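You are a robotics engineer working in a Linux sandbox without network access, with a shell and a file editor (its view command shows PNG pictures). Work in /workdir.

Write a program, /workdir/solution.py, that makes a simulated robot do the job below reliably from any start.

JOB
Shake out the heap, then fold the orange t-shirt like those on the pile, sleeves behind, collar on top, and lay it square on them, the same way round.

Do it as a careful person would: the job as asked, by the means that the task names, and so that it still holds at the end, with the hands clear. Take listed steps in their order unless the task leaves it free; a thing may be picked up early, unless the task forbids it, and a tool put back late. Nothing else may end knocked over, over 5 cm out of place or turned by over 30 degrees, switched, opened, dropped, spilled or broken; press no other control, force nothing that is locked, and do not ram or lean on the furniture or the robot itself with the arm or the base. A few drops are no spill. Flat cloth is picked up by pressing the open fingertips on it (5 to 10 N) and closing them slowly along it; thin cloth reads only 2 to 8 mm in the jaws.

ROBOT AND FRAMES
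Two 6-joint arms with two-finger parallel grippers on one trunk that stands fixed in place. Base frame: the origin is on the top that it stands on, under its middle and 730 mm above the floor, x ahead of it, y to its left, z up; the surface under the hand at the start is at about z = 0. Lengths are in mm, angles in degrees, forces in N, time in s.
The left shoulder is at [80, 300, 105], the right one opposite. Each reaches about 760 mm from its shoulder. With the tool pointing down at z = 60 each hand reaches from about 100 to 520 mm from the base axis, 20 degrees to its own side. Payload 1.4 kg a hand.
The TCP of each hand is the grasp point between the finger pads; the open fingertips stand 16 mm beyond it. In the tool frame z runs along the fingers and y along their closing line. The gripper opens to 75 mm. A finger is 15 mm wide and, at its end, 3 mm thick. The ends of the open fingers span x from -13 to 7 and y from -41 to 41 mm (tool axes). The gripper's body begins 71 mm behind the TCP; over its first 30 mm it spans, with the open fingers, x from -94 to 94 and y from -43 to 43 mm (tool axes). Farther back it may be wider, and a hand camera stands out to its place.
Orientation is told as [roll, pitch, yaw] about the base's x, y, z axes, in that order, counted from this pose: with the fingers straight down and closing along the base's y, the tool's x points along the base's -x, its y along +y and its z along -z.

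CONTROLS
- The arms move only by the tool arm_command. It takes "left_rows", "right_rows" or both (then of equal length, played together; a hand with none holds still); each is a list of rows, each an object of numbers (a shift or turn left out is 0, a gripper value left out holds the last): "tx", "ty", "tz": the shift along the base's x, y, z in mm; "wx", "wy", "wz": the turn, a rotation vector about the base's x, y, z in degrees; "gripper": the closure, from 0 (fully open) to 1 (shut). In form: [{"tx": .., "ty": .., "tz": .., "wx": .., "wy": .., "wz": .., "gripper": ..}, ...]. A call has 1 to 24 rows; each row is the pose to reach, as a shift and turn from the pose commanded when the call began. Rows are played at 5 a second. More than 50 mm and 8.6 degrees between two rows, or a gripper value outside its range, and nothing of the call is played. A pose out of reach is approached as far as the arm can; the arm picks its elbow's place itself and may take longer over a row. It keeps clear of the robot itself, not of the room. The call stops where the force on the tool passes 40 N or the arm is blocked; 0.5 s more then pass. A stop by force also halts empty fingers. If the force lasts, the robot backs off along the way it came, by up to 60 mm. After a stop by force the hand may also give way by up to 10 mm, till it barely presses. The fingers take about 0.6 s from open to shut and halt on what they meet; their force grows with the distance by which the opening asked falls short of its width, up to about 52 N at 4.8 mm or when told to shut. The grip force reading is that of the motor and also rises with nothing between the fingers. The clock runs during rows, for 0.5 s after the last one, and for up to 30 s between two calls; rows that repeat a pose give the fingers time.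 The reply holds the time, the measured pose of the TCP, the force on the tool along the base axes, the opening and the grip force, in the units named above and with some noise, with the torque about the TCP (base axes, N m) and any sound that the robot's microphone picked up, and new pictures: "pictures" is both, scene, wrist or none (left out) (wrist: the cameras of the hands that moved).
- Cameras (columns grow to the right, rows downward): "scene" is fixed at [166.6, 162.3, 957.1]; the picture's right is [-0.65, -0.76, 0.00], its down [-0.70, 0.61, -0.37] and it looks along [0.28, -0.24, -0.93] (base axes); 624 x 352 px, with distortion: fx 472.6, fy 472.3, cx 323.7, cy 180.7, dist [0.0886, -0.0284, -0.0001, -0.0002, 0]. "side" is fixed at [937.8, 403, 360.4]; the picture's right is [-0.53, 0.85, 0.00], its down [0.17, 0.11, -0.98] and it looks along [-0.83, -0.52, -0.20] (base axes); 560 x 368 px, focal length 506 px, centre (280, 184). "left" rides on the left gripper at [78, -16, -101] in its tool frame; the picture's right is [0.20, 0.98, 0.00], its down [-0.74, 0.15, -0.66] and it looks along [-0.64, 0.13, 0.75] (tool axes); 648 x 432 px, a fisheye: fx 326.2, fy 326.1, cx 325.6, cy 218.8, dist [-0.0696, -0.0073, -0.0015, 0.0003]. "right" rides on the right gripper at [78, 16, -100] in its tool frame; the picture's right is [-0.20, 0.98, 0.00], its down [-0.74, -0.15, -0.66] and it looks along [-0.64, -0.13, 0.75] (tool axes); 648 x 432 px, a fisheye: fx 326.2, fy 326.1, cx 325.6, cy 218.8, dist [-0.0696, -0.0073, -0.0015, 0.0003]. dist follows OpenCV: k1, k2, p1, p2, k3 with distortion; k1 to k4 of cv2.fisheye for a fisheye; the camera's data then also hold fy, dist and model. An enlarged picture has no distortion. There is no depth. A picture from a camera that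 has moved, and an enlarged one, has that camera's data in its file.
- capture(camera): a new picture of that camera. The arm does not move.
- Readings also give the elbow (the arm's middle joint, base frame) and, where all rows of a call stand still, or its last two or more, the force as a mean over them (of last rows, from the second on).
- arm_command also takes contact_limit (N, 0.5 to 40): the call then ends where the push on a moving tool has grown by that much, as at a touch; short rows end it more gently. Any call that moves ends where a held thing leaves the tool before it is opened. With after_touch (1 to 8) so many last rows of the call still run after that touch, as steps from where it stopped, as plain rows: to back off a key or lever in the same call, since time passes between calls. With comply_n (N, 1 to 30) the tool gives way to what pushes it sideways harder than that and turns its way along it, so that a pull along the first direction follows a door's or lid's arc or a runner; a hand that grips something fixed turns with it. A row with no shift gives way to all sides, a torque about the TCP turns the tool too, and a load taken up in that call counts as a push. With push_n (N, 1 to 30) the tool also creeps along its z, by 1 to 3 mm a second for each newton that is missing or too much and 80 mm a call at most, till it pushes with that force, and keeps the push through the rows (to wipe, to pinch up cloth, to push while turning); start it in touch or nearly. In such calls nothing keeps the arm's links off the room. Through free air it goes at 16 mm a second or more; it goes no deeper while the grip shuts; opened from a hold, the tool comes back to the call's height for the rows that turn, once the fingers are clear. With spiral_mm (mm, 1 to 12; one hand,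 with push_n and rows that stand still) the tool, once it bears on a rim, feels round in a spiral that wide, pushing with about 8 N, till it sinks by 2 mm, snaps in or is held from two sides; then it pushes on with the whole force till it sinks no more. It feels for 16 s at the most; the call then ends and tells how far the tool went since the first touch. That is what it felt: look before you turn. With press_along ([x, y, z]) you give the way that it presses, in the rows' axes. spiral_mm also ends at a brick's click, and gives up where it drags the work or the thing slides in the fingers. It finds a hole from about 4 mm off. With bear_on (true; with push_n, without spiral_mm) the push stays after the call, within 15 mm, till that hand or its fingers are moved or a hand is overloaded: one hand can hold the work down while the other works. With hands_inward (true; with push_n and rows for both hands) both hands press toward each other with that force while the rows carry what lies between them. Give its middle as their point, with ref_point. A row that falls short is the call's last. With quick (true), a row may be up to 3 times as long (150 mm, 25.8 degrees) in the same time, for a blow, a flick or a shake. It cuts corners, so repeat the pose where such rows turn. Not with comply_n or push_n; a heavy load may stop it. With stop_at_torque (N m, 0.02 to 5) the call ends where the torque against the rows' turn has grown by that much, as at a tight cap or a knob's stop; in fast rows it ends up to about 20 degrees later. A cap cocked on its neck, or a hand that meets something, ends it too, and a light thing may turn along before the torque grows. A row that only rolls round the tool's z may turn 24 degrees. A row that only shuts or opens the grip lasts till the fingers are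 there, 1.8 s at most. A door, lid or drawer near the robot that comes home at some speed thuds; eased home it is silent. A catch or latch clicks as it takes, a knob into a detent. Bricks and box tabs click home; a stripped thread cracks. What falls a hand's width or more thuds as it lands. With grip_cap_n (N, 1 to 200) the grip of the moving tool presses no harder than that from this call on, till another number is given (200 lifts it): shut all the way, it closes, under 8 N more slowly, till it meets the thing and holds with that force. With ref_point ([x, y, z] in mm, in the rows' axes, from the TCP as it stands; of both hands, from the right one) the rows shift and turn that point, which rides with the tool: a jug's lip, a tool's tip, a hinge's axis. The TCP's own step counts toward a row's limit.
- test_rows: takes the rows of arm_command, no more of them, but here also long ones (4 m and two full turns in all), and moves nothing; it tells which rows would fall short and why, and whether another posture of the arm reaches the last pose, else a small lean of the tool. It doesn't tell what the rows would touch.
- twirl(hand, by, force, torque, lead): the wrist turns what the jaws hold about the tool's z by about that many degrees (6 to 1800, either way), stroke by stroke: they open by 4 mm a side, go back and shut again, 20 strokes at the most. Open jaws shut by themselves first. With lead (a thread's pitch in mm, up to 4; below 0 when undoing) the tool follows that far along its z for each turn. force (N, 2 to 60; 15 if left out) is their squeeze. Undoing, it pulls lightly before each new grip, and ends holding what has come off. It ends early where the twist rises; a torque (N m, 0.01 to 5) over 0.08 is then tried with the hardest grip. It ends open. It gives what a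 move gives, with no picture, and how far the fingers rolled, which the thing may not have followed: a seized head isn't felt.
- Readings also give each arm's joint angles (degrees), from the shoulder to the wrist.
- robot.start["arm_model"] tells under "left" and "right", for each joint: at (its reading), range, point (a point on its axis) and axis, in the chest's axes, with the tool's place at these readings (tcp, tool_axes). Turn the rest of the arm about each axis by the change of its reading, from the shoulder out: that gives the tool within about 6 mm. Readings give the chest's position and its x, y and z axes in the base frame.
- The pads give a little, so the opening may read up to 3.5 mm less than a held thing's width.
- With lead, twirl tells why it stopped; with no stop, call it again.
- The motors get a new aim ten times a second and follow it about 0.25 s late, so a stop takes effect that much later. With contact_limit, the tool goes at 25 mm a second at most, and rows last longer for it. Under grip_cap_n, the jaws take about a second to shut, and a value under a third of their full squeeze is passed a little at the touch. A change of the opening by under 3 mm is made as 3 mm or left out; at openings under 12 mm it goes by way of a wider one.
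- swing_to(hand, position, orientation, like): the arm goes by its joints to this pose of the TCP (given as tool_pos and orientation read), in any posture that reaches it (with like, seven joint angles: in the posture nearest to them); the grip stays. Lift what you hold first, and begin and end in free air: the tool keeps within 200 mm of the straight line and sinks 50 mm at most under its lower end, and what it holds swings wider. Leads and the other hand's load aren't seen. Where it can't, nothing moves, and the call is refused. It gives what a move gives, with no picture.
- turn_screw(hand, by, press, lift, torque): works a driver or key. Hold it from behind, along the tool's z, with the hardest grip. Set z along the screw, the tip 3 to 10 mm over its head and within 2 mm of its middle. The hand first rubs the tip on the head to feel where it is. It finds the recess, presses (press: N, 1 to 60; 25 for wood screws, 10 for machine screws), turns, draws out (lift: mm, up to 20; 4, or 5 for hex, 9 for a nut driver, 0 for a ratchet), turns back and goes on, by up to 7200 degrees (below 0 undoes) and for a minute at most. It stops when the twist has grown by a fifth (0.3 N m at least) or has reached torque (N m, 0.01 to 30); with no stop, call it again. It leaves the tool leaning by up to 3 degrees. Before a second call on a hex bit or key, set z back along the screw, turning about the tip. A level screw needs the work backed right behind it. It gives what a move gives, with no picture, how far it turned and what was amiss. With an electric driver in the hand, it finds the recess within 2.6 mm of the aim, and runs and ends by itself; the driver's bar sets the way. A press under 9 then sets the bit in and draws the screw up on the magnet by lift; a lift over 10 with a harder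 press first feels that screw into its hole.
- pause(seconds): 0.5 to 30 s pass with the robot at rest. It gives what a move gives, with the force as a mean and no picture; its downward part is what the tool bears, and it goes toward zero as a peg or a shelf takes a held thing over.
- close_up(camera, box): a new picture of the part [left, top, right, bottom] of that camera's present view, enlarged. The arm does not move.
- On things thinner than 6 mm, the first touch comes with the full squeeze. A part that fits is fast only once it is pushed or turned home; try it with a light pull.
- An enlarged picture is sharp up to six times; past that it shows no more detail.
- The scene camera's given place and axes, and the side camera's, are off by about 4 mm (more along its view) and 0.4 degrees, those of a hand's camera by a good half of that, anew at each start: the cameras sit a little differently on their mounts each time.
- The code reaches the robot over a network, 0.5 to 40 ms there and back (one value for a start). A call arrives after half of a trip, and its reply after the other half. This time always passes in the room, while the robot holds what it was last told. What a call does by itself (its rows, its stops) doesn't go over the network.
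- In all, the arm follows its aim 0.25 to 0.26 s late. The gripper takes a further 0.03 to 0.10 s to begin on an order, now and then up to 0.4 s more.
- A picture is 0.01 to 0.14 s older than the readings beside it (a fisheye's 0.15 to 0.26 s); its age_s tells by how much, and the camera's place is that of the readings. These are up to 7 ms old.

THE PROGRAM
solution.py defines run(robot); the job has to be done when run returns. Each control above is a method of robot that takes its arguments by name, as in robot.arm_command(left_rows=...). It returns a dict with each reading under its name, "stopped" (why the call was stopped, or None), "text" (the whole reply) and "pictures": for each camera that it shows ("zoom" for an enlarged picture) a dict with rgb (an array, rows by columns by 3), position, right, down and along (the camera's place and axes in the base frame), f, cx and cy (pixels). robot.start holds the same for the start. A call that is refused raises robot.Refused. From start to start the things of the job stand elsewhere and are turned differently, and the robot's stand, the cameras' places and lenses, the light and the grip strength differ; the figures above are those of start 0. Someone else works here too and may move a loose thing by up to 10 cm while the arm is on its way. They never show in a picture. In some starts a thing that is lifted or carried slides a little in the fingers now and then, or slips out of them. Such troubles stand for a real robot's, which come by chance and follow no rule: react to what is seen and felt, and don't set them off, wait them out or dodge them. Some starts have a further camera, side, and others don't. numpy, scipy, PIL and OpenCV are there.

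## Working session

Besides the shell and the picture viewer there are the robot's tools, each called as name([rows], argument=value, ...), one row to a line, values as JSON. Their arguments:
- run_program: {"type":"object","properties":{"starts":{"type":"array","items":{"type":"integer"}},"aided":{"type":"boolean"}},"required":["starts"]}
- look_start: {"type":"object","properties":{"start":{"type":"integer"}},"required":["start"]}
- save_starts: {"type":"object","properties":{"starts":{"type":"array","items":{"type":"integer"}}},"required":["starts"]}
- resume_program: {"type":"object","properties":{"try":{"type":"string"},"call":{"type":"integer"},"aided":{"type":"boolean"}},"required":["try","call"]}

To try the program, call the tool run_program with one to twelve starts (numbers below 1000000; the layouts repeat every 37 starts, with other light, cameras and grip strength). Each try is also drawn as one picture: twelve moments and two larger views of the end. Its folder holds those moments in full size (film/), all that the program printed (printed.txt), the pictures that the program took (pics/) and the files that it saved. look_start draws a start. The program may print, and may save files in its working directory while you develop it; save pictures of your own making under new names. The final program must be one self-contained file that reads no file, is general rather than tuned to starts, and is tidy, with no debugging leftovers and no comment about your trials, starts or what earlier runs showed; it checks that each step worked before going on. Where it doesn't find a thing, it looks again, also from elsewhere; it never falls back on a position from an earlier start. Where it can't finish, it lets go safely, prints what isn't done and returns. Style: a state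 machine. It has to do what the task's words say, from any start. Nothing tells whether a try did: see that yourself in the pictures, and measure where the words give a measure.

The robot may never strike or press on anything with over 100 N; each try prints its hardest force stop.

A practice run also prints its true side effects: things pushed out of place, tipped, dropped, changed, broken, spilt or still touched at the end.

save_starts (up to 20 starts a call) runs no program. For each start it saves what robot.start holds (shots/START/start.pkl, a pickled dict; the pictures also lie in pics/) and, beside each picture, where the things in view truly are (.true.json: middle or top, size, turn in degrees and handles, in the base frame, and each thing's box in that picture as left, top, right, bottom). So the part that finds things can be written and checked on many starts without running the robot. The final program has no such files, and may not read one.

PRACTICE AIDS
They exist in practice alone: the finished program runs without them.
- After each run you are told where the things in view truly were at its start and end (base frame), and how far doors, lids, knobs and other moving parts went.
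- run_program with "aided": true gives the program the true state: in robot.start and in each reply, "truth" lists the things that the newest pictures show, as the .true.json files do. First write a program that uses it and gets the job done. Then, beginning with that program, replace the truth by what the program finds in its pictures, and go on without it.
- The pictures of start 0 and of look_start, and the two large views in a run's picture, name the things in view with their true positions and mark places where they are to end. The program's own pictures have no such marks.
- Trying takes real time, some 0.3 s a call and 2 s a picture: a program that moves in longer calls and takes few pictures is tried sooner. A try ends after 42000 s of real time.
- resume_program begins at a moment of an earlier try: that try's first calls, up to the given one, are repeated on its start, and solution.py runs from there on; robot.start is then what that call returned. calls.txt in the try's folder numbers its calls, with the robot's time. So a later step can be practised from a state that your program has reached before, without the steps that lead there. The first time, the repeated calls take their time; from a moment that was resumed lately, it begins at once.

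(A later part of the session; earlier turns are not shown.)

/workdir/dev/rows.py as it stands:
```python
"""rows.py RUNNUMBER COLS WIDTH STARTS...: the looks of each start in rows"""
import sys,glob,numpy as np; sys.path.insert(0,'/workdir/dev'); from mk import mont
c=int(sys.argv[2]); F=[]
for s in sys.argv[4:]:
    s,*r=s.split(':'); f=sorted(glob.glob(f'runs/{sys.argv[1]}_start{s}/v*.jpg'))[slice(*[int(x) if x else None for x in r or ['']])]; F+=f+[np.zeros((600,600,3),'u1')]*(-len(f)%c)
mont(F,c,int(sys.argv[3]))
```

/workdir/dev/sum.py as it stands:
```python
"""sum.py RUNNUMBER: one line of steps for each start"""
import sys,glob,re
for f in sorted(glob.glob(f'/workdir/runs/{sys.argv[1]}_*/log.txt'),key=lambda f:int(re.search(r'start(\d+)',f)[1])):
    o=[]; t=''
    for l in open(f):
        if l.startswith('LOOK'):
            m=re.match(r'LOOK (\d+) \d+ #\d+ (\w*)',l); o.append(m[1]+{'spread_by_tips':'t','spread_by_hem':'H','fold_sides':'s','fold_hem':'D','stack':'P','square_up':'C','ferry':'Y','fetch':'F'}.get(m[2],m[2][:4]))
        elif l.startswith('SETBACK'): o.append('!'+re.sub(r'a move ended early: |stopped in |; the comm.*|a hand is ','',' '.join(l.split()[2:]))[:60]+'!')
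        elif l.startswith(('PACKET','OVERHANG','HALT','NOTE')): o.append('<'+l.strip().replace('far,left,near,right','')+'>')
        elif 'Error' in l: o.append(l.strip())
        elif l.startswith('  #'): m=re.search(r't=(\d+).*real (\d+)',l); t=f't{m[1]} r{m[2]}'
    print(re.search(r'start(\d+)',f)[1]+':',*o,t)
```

```bash
cd /workdir && cat dev/hook.py dev/gl.py; python3 dev/sum.py 037; ls runs/037_start1 | head -50
```

```text
# ======== DEV HOOKS
import builtins, pickle, time, traceback, os
LOG = open('log.txt', 'w')
np.set_printoptions(precision=1, suppress=True, linewidth=220, legacy='1.25')
def log(*a): builtins.print(*a, file=LOG, flush=True)
def R0(x): return np.round(np.asarray(x, float)).astype(int).tolist()
class Spy:
    def __init__(s, robot):
        s.r = robot; s.start = robot.start; s.Refused = robot.Refused; s.n = 0; s.t = robot.start['time_s']; s.t0 = time.time(); s.truth = {}; s.note(robot.start)
    def note(s, r):
        for t in r.get('truth', []) or []: s.truth[t['name']] = t
    def __getattr__(s, name):
        def call(**kw):
            if time.time() - s.t0 > CAP + 400: raise Halt('hard cap')
            r = getattr(s.r, name)(**kw); s.n += 1; s.note(r)
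            if name == 'arm_command':
                odd = [l for l in r['text'].split('\n') if not l.startswith(('left_', 'right_', 'chest', 'time_s')) and 'joints allow' not in l and 'stops so far' not in l]
                log('  #%d t=%.1f (+%.1f, %d rows, real %.0f)' % (s.n, r['time_s'], r['time_s'] - s.t, len(kw.get('left_rows') or kw.get('right_rows')), time.time() - s.t0),
                    *['%s %s F%s w%.1f' % (h[0], R0(r[h + '_tool_pos']), R0(r[h + '_contact_force']), r[h + '_width']) for h in HANDS], ('STOPPED %s' % r['stopped']) if r['stopped'] else '', ('ODD %s' % odd) if odd else '')
            s.t = r.get('time_s', s.t)
            return r
        return call
def pack(views): return [(v.hand, cv2.imencode('.jpg', v.rgb[..., ::-1], [1, 97, cv2.IMWRITE_JPEG_SAMPLING_FACTOR, cv2.IMWRITE_JPEG_SAMPLING_FACTOR_444])[1], v.joints) for v in views]
def top(im): return np.ascontiguousarray(np.swapaxes(im, 0, 1)[::-1, ::-1, ::-1]).clip(0, 255).astype('u1')
def errors_of(rig): return {h: a.errors for h, a in rig.arms.items()}
NLOOK = [0]
def save_sight(robot, eyes, sight, tag='', marks=(), lines=()):
    n = NLOOK[0]; NLOOK[0] += 1; t = robot.truth.get('orange t-shirt')
    log('LOOK', n, tag, 'call', robot.n, 'area %.0f' % sight.area, t and {k: R0(t[k]) if k != 'lies_open' else t[k] for k in ('own_corners', 'neck', 'top_z', 'lies_open') if k in t})
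    pickle.dump(dict(views=pack(sight.mosaic.views), outline=sight.outline, truth=dict(robot.truth), errors=errors_of(eyes.rig), colour=eyes.table_colour, tag=tag, call=robot.n), open('look%02d.pkl' % n, 'wb'))
    im = (np.exp(sight.mosaic.tint) * [140, 168, 146] * sight.mosaic.seen[..., None]).clip(0, 255).astype('u1')
    for l in lines: cv2.polylines(im, [(sight.grid.cells(l) * 8).astype('i4')], False, (255, 255, 255), 1, 16, 3)
    for i, m in enumerate(marks): cv2.circle(im, tuple(sight.grid.cells(m).astype(int).tolist()), 4, ((0, 0, 255), (0, 255, 0), (0, 0, 0))[min(i, 2)], -1)
    c = sight.grid.cells((sight.outline.min(0) + sight.outline.max(0)) / 2); im = top(cv2.getRectSubPix(im, (300, 300), tuple(np.round(c) + .5)))
    cv2.putText(im, tag, (3, 294), 0, 0.42, (0, 0, 0), 1, 16); cv2.imwrite('v%02d.jpg' % n, im, [1, 93])
def resumed(robot):
    import zlib, base64
    S = pickle.loads(zlib.decompress(base64.b85decode(STATE)))
    robot.start = dict(robot.start, pictures=S['pictures']); robot.truth = {**S['truth'], **robot.truth}
    rig = Rig(robot); rig.cameras = {h: Camera(dict(S['pose'], pictures=S['pictures']), h) for h in HANDS}; rig.arms = {h: Arm(h, np.array(e)) for h, e in S['errors'].items()}; eyes = Eyes(rig); eyes.table_colour = {h: np.array(c) for h, c in S['colour'].items()}
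    rig.opening = {h: 0.0 if rig.width(h) < 15 else rig.width(h) for h in HANDS}
    table = Table(); table.__dict__.update({k: np.frombuffer(v, 'i2').reshape(table.grid.shape).astype(bool if k == 'bare' else float) for k, v in S['table'].items()})
    return rig, eyes, table, Hands(rig, table)
NSNAP = [0]
def snap(robot, cams=('scene', 'side')):
    for c in cams:
        try: cv2.imwrite('p%02d_%s.jpg' % (NSNAP[0], c), robot.capture(camera=c)['pictures'][c]['rgb'][..., ::-1])
        except Exception: pass
    NSNAP[0] += 1
def att(r, i):
    k = np.nanargmin(np.abs(r.choices[i] - r.postures[i]).sum(1)); return (int(wrap(TWIST[k] - 90, 180)), int(LEAN[k]), int(ROLL[k]))
def brief(plan): return plan and [(h[0], att(r, 2), att(r, -4), round(float(r.cost), 1)) for h, r in plan.items()]
class Halt(Exception): pass
CAP = 600; SPY = [None]
def flush_look(): pass
def run(robot):
    SPY[0] = robot = Spy(robot)
    try: main(robot)
    except Halt as e: log('HALT', e)
    except Exception: log(traceback.format_exc())
    flush_look()
def job_of(robot, pile, body=None, around=None):
    rig, eyes, table, hands = resumed(robot); j = Job.__new__(Job); r0 = robot.start
    j.__init__(robot); j.rig, j.eyes, j.table, j.hands = rig, eyes, table, hands
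    j.pile = Frame(np.array(pile[:2], float), pile[2])
    if body:
        f = Frame(np.array(body[:2], float), body[2]); j.around = f.place([[0, 100], [0, -100], [420, 100], [420, -100]]); j.body = trace_body(j.look(5.), f); j.tucks = 1
    return j
def end_at(s, f, v, way):
    L = f.local(s.outline); sel = abs(L[:, 1] - v) < 4; return s.outline[sel][(way * L[sel, 0]).argmax()]
def carry_snap(robot, hands, plan, cuts, pace):
    hands.pinch(plan)
    for a, b in zip([3] + cuts, cuts + [-3]):
        hands.advance(plan, slice(a, b), pace); hands.check_hold(plan); snap(robot, ('side',))
    log('WIDTHS', [hands.rig.width(h) for h in plan]); hands.let_go(plan)
def final(robot, j):
    inspect_pile(j.eyes, j.pile); snap(robot)
1: 0t 1t 2t 3H 4s 5s 6s 7s 8D <PACKET [373, -239] 20.8 [214, 187] fill 0.91> 9P <OVERHANG  [5, 0, 18, 18] b [4, 3, 8, 4] skew 7 fill 0.83 collar -29 4.3 flaw 1.15 True 92.0> 10C <OVERHANG  [-1, 1, 16, 3] b [2, 3, 7, 1] skew 4 fill 0.88 collar -9 2.3 flaw 0.65 True 94.0> 11C t424 r2473
2: 0t 1t 2t 3H 4H 5H 6t 7H 8s 9s 10s 11s 12D <PACKET [369, -243] 9.3 [210, 171] fill 0.92> 13P <OVERHANG  [4, 10, 18, 10] b [5, 4, 10, 3] skew 4 fill 0.82 collar -19 3.0 flaw 0.92 True 95.0> 14C <OVERHANG  [-1, 7, 18, 10] b [3, 4, 8, 5] skew 3 fill 0.83 collar -17 3.2 flaw 0.86 True 94.0> 15C <OVERHANG  [7, 14, 7, 4] b [1, 2, 11, 2] skew 1 fill 0.83 collar -16 2.3 flaw 0.86 True 94.0> 16C <OVERHANG  [-3, 17, 14, 10] b [3, 3, 9, 5] skew 0 fill 0.81 collar -17 3.3 flaw 1.06 True 92.0> 17C <OVERHANG  [0, 22, 14, 4] b [3, 6, 9, 2] skew 0 fill 0.82 collar -16 2.7 flaw 1.07 True 89.0> 18C <OVERHANG  [-4, 21, 15, 4] b [3, 7, 10, 3] skew -0 fill 0.83 collar -12 2.5 flaw 1.01 True 90.0> <HALT checked> 19C t637 r3777
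3: 0t 1t 2t 3t 4t 5H 6H 7H 8H 9t 10H 11H 12H 13H 14t 15H 16s 17s 18s 19s 20D <PACKET [399, -272] 27.9 [219, 201] fill 0.85> 21P <OVERHANG  [17, 40, -2, -9] b [11, 10, 13, 6] skew 1 fill 0.77 collar -19 1.6 flaw 1.59 True 95.0> 22C <OVERHANG  [13, 32, 18, 14] b [6, 8, 10, 5] skew 1 fill 0.80 collar -32 4.7 flaw 1.84 False 100.0> <HALT checked> 23C t819 r4986
5: 0t 1t 2t 3H 4s 5s 6s 7s 8D !empty! 9D !row 5 (right hand): the force on the tool passed its limit a! 10D <PACKET [401, -224] 22.8 [195, 192] fill 0.92> 11P <OVERHANG  [4, 5, 5, 20] b [5, 9, 12, 4] skew 7 fill 0.79 collar -15 2.5 flaw 1.04 True 95.0> 12C !empty! <OVERHANG  [0, 6, 7, 9] b [5, 11, 10, 1] skew 6 fill 0.79 collar -16 3.4 flaw 1.07 True 100.0> 13C <OVERHANG  [-9, 10, 6, 6] b [6, 6, 10, 2] skew 2 fill 0.84 collar 14 3.2 flaw 0.80 True 106.0> 14C t491 r2867
8: 0t 1t 2t 3H 4H 5H 6s 7s 8s 9s 10D <PACKET [355, -283] 7.1 [206, 183] fill 0.93> 11P <OVERHANG  [2, 12, 18, 22] b [3, 6, 6, 6] skew 4 fill 0.80 collar -11 2.8 flaw 1.37 True 90.0> 12C <OVERHANG  [8, 13, 15, 17] b [2, 2, 8, 5] skew 2 fill 0.81 collar -2 2.5 flaw 1.20 True 91.0> 13C <OVERHANG  [3, 13, 16, 16] b [3, 2, 5, 5] skew 1 fill 0.83 collar -1 2.5 flaw 1.17 True 89.0> 14C <OVERHANG  [8, 21, 8, 13] b [3, 5, 6, 4] skew 1 fill 0.83 collar 5 3.5 flaw 1.35 True 93.0> 15C <OVERHANG  [-4, 19, 19, 20] b [2, 7, 10, 8] skew 0 fill 0.80 collar 10 2.3 flaw 1.55 True 97.0> 16C <OVERHANG  [12, 24, 11, 10] b [2, 4, 11, 4] skew -0 fill 0.81 collar 16 2.9 flaw 1.37 True 98.0> 17C !empty! <OVERHANG  [-4, 20, 22, 21] b [2, 5, 7, 8] skew -1 fill 0.81 collar 15 3.0 flaw 1.66 True 104.0> 18C <OVERHANG  [-2, 25, 19, 13] b [2, 5, 11, 5] skew -3 fill 0.81 collar 14 1.7 flaw 1.50 True 109.0> 19shak 20t !out of reach! !out of reach! 21t 22t 23t 24t 25H 26H 27H 28s 29s 30s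 31s 32D <PACKET [366, -250] 18.0 [211, 178] fill 0.92> 33P <OVERHANG  [2, -3, 17, 19] b [8, 3, 6, 4] skew 7 fill 0.83 collar -24 3.6 flaw 0.96 True 92.0> 34C <OVERHANG  [7, 3, 6, 13] b [3, 2, 11, 4] skew 3 fill 0.83 collar -26 2.3 flaw 1.03 True 89.0> <HALT checked> 35C t1086 r5444
9: 0t 1t 2H 3s 4s 5s 6s 7D <PACKET [318, -83] -24.3 [205, 174] fill 0.92> 8P <OVERHANG  [8, 11, 21, 11] b [4, 11, 11, 1] skew 3 fill 0.81 collar -6 2.6 flaw 1.19 True 87.0> 9C <OVERHANG  [7, 17, 9, 9] b [3, 9, 9, 3] skew 0 fill 0.81 collar -18 2.5 flaw 1.04 True 84.0> 10shak 11t 12t 13t 14t 15H 16H 17t 18H 19s 20s 21s 22s 23D <PACKET [305, -83] -25.7 [217, 180] fill 0.91> 24P <OVERHANG  [-2, 22, 22, 4] b [7, 2, 9, 4] skew -3 fill 0.82 collar 12 3.5 flaw 1.04 True 99.0> 25C <OVERHANG  [-4, 20, 22, 6] b [11, 7, 8, 5] skew -1 fill 0.80 collar 11 3.5 flaw 1.04 True 96.0> 26C <OVERHANG  [-2, 10, 24, 2] b [2, 2, 6, 3] skew -0 fill 0.87 collar -6 3.5 flaw 0.97 True 94.0> 27C <OVERHANG  [8, 6, 20, 6] b [4, 1, 11, 6] skew 1 fill 0.86 collar -5 4.6 flaw 1.12 True 92.0> <HALT checked> 28C t951 r5280
10: 0t 1H 2s 3s 4s 5s 6D <PACKET [406, -319] 21.7 [212, 179] fill 0.91> 7P <OVERHANG  [-9, 7, 23, 14] b [6, 7, 11, 3] skew 5 fill 0.80 collar 12 4.2 flaw 1.00 True 94.0> 8C <OVERHANG  [-2, 22, 14, 6] b [2, 5, 3, 3] skew 4 fill 0.83 collar 9 4.8 flaw 1.12 True 97.0> 9C !out of reach! <OVERHANG  [1, 20, 7, 13] b [2, 8, 8, 7] skew 1 fill 0.80 collar 9 5.1 flaw 1.31 True 94.0> 10C <OVERHANG  [2, 23, 7, 15] b [2, 8, 12, 6] skew -2 fill 0.78 collar 14 4.5 flaw 1.55 True 95.0> 11C <OVERHANG  [-8, 18, 6, 22] b [3, 10, 6, 5] skew -1 fill 0.81 collar 18 3.2 flaw 1.61 True 97.0> 12C <OVERHANG  [9, 17, 6, 20] b [1, 7, 9, 4] skew -0 fill 0.81 collar 13 3.5 flaw 1.49 True 94.0> 13C <OVERHANG  [-3, 15, 10, 23] b [2, 9, 7,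 3] skew -0 fill 0.84 collar 16 2.1 flaw 1.52 True 98.0> 14C <OVERHANG  [11, 15, 13, 22] b [3, 6, 11, 3] skew 2 fill 0.82 collar 8 4.1 flaw 1.47 True 94.0> 15shak 16t 17t 18t 19t 20H 21H 22H 23s 24s 25s 26s 27D <PACKET [385, -310] 27.0 [217, 175] fill 0.92> 28P <OVERHANG  [-15, 32, 19, 36] b [7, 7, 4, 9] skew -0 fill 0.79 collar 32 3.8 flaw 2.72 False 89.0> <HALT checked> 29C t928 r5127
15: 0t 1H 2s 3s 4s 5s 6t 7t 8t 9t 10H 11H 12H 13H 14s 15s 16s 17s 18t 19t 20H 21H 22s !empty! 23s 24s 25s 26s 27t 28t 29t 30H 31H 32t 33H 34s 35s 36s 37s <HALT time> t1205 r5852
17: 0t 1t 2H 3s 4s 5s 6s 7D <PACKET [384, -162] 23.9 [213, 187] fill 0.90> 8P <PACKET [537, -98] 202.4 [263, 199] fill 0.81> 9t 10t 11t 12t 13t 14t 15t 16H 17H 18H 19t 20H 21s 22s 23s 24s 25D <PACKET [336, -161] 21.8 [198, 189] fill 0.92> 26P <PACKET [490, -103] 196.0 [229, 182] fill 0.90> 27Y <OVERHANG  [13, -9, 1, 7] b [5, 13, 5, 19] skew 2 fill 0.69 collar -33 8.4 flaw 1.55 True 108.0> 28C <OVERHANG  [11, -3, 8, -23] b [7, 6, 10, 6] skew 5 fill 0.83 collar -12 5.2 flaw 1.06 True 109.0> 29C <OVERHANG  [14, -12, 0, -3] b [3, 7, 11, 13] skew -2 fill 0.82 collar -9 5.7 flaw 0.88 True 106.0> 30C <HALT time> t1091 r5819
22: 0t 1t 2t 3H 4H 5s 6s 7s 8s 9D <PACKET [371, -283] 19.4 [198, 181] fill 0.91> 10P <OVERHANG  [11, 32, -21, 5] b [2, 6, 10, 7] skew 1 fill 0.77 collar -12 3.8 flaw 1.49 True 99.0> 11C <OVERHANG  [-4, 31, 20, 17] b [4, 5, 9, 4] skew 2 fill 0.79 collar -23 3.3 flaw 1.92 False 95.0> 12shak 13t 14t 15t 16t 17H 18H 19H 20H !out of reach! !out of reach! !out of reach! 21H !out of reach! !out of reach! !out of reach! 22H 23s 24s 25s 26s 27D <PACKET [351, -282] 15.7 [207, 177] fill 0.89> 28P <OVERHANG  [-4, 24, 3, 14] b [2, 6, 11, 5] skew 6 fill 0.77 collar -44 2.9 flaw 1.76 True 101.0> 29C <OVERHANG  [-13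, 29, 12, 13] b [10, 5, 4, 5] skew 5 fill 0.74 collar -49 3.2 flaw 1.96 True 95.0> 30C <OVERHANG  [21, 38, -17, 14] b [3, 19, 10, 3] skew 10 fill 0.74 collar -50 2.8 flaw 2.08 False 91.0> <HALT checked> 31C t1011 r5366
23: 0t !the arms find no free way! !the arms find no free way! 1t 2t 3H 4s !empty! 5s 6s 7s 8s 9t 10t 11t 12H 13s !empty! 14s 15s 16s 17s 18D !empty! 19D <PACKET [365, -260] 18.1 [208, 177] fill 0.91> 20P <OVERHANG  [4, 15, 15, 9] b [9, 3, 10, 5] skew 6 fill 0.80 collar -34 3.0 flaw 1.34 True 96.0> 21C <OVERHANG  [-9, 17, 17, 8] b [1, 5, 9, 4] skew 3 fill 0.84 collar -20 3.1 flaw 1.00 True 100.0> 22C <OVERHANG  [-1, 24, 9, -2] b [1, 9, 10, 1] skew 0 fill 0.85 collar -23 3.3 flaw 0.95 True 91.0> <HALT checked> 23C t734 r3831
30: 0t 1t 2H 3s 4s 5s 6s 7D <PACKET [342, 102] -33.4 [200, 195] fill 0.92> 8P <PACKET [465, 14] 148.0 [215, 189] fill 0.93> 9Y <OVERHANG  [7, 2, -14, 11] b [2, 13, 9, 5] skew 7 fill 0.78 collar -6 3.4 flaw 1.12 True 97.0> 10C !the arms find no free way! <OVERHANG  [8, 2, -15, 12] b [2, 13, 8, 6] skew 7 fill 0.77 collar -7 3.4 flaw 1.13 True 97.0> 11C <OVERHANG  [1, -14, -3, 15] b [6, 3, 10, 4] skew 1 fill 0.83 collar 5 3.5 flaw 0.85 True 96.0> 12C !the arms find no free way! <OVERHANG  [3, -14, -3, 14] b [7, 4, 10, 3] skew 1 fill 0.83 collar 4 3.5 flaw 0.85 True 96.0> 13C t494 r2833
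calls.txt
film
film.png
log.txt
look00.pkl
look01.pkl
look02.pkl
look03.pkl
look04.pkl
look05.pkl
look06.pkl
look07.pkl
look08.pkl
look09.pkl
look10.pkl
look11.pkl
p00_scene.jpg
p00_side.jpg
pics
printed.txt
solution.py
survey.pkl
v00.jpg
v01.jpg
v02.jpg
v03.jpg
v04.jpg
v05.jpg
v06.jpg
v07.jpg
v08.jpg
v09.jpg
v10.jpg
v11.jpg
```

```bash
cd /workdir && python3 dev/rows.py 037 5 300 1:7:12 2:11:16 5:9:14 8:9:14 9:6:11 10:5:10
```

```text
(no output)
```

View /workdir/dev/m.png

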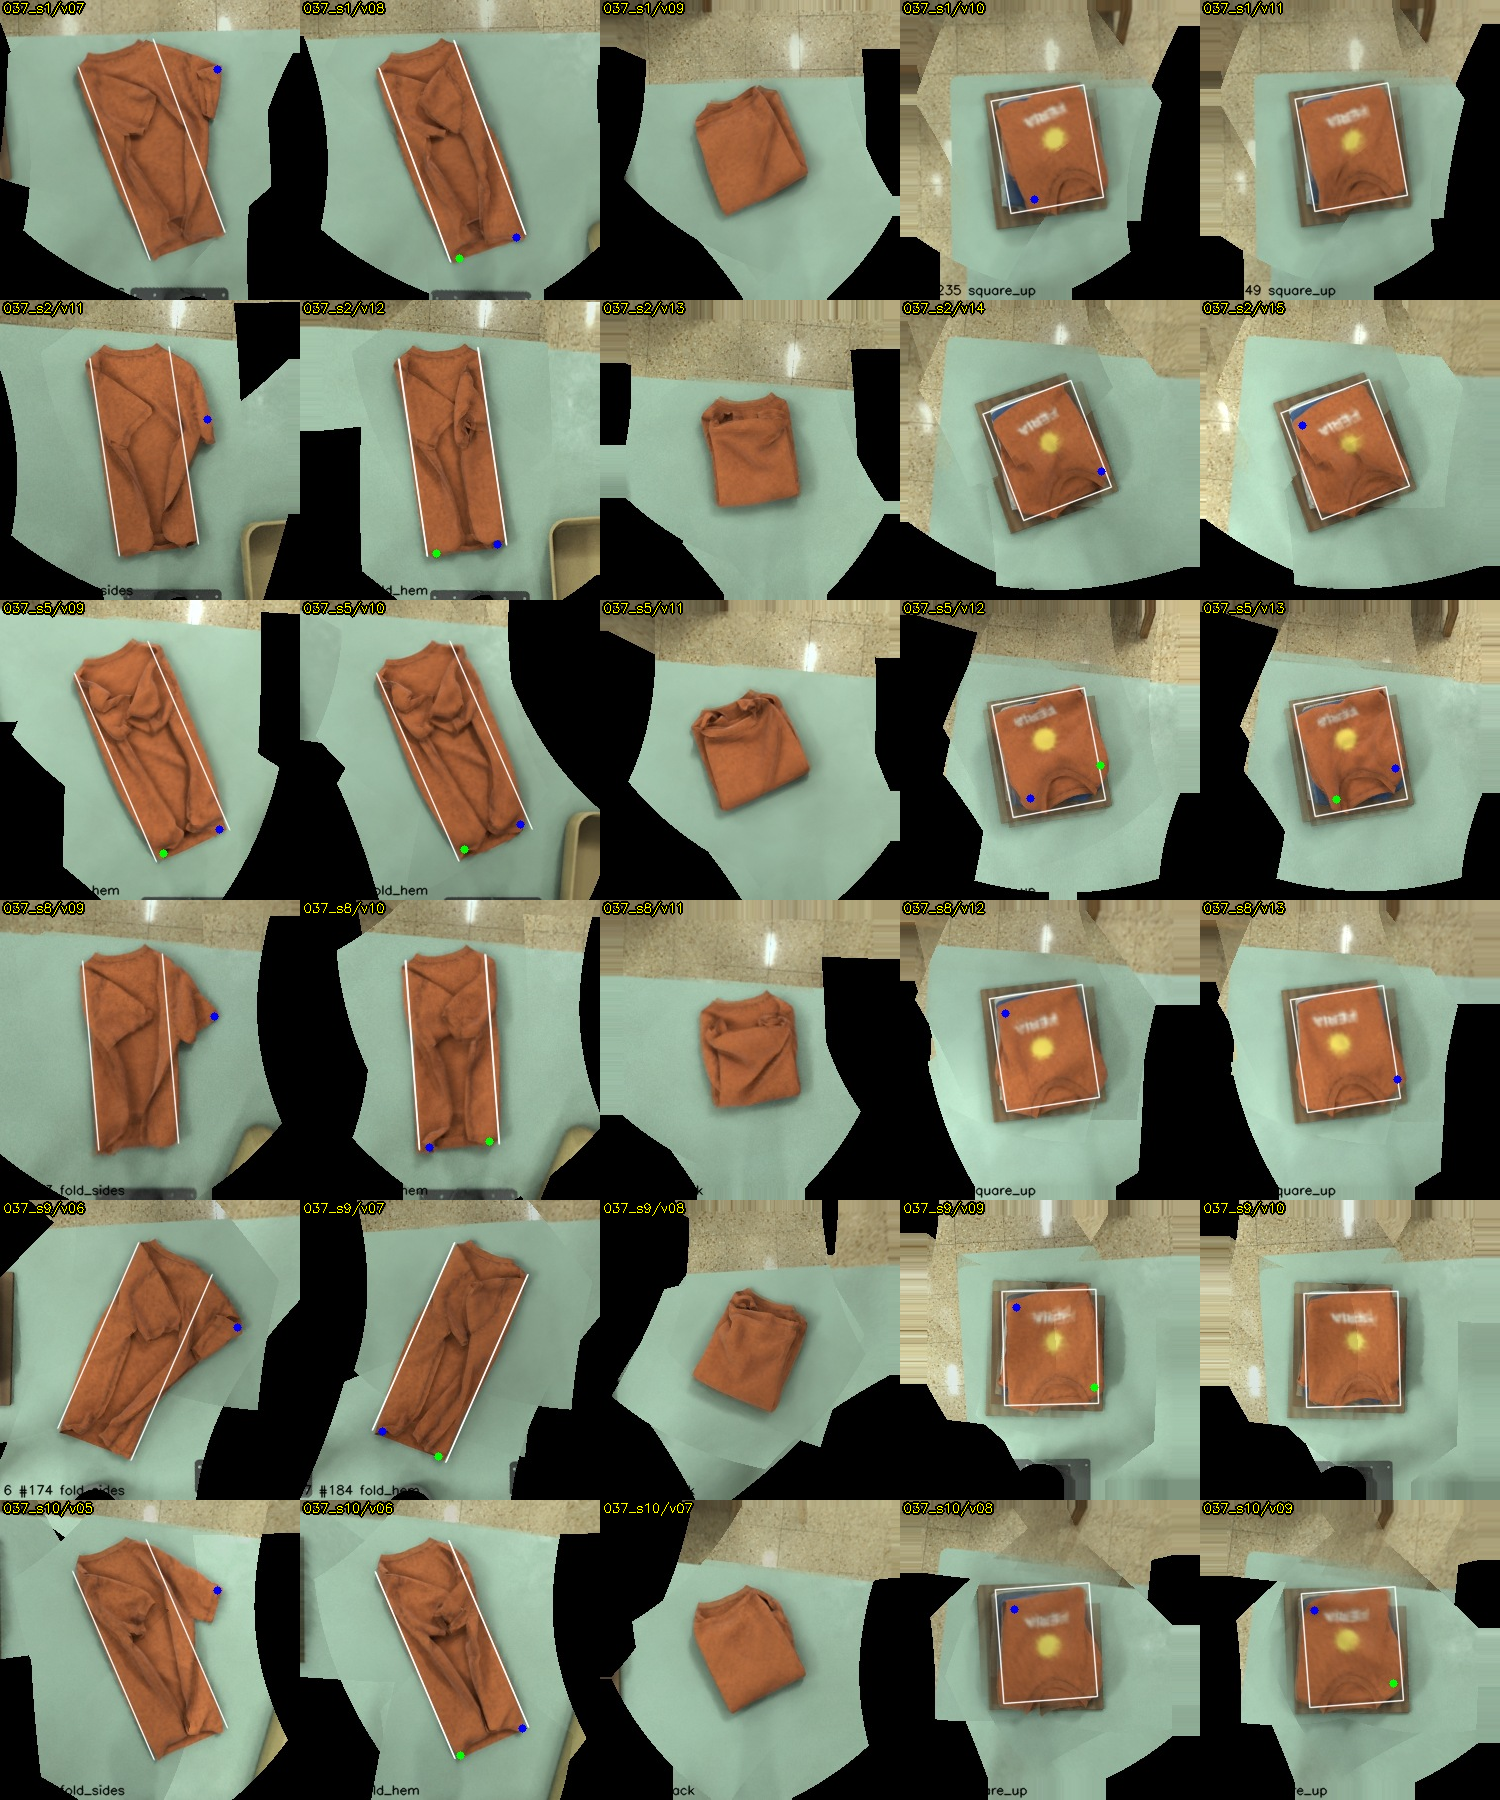

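```bash
cd /workdir && python3 dev/rows.py 037 5 300 3:19:24 22:8:13 22:26:31 23:18:23 10:25:30 8:31:36 9:22:27
```

```text
(no output)
```

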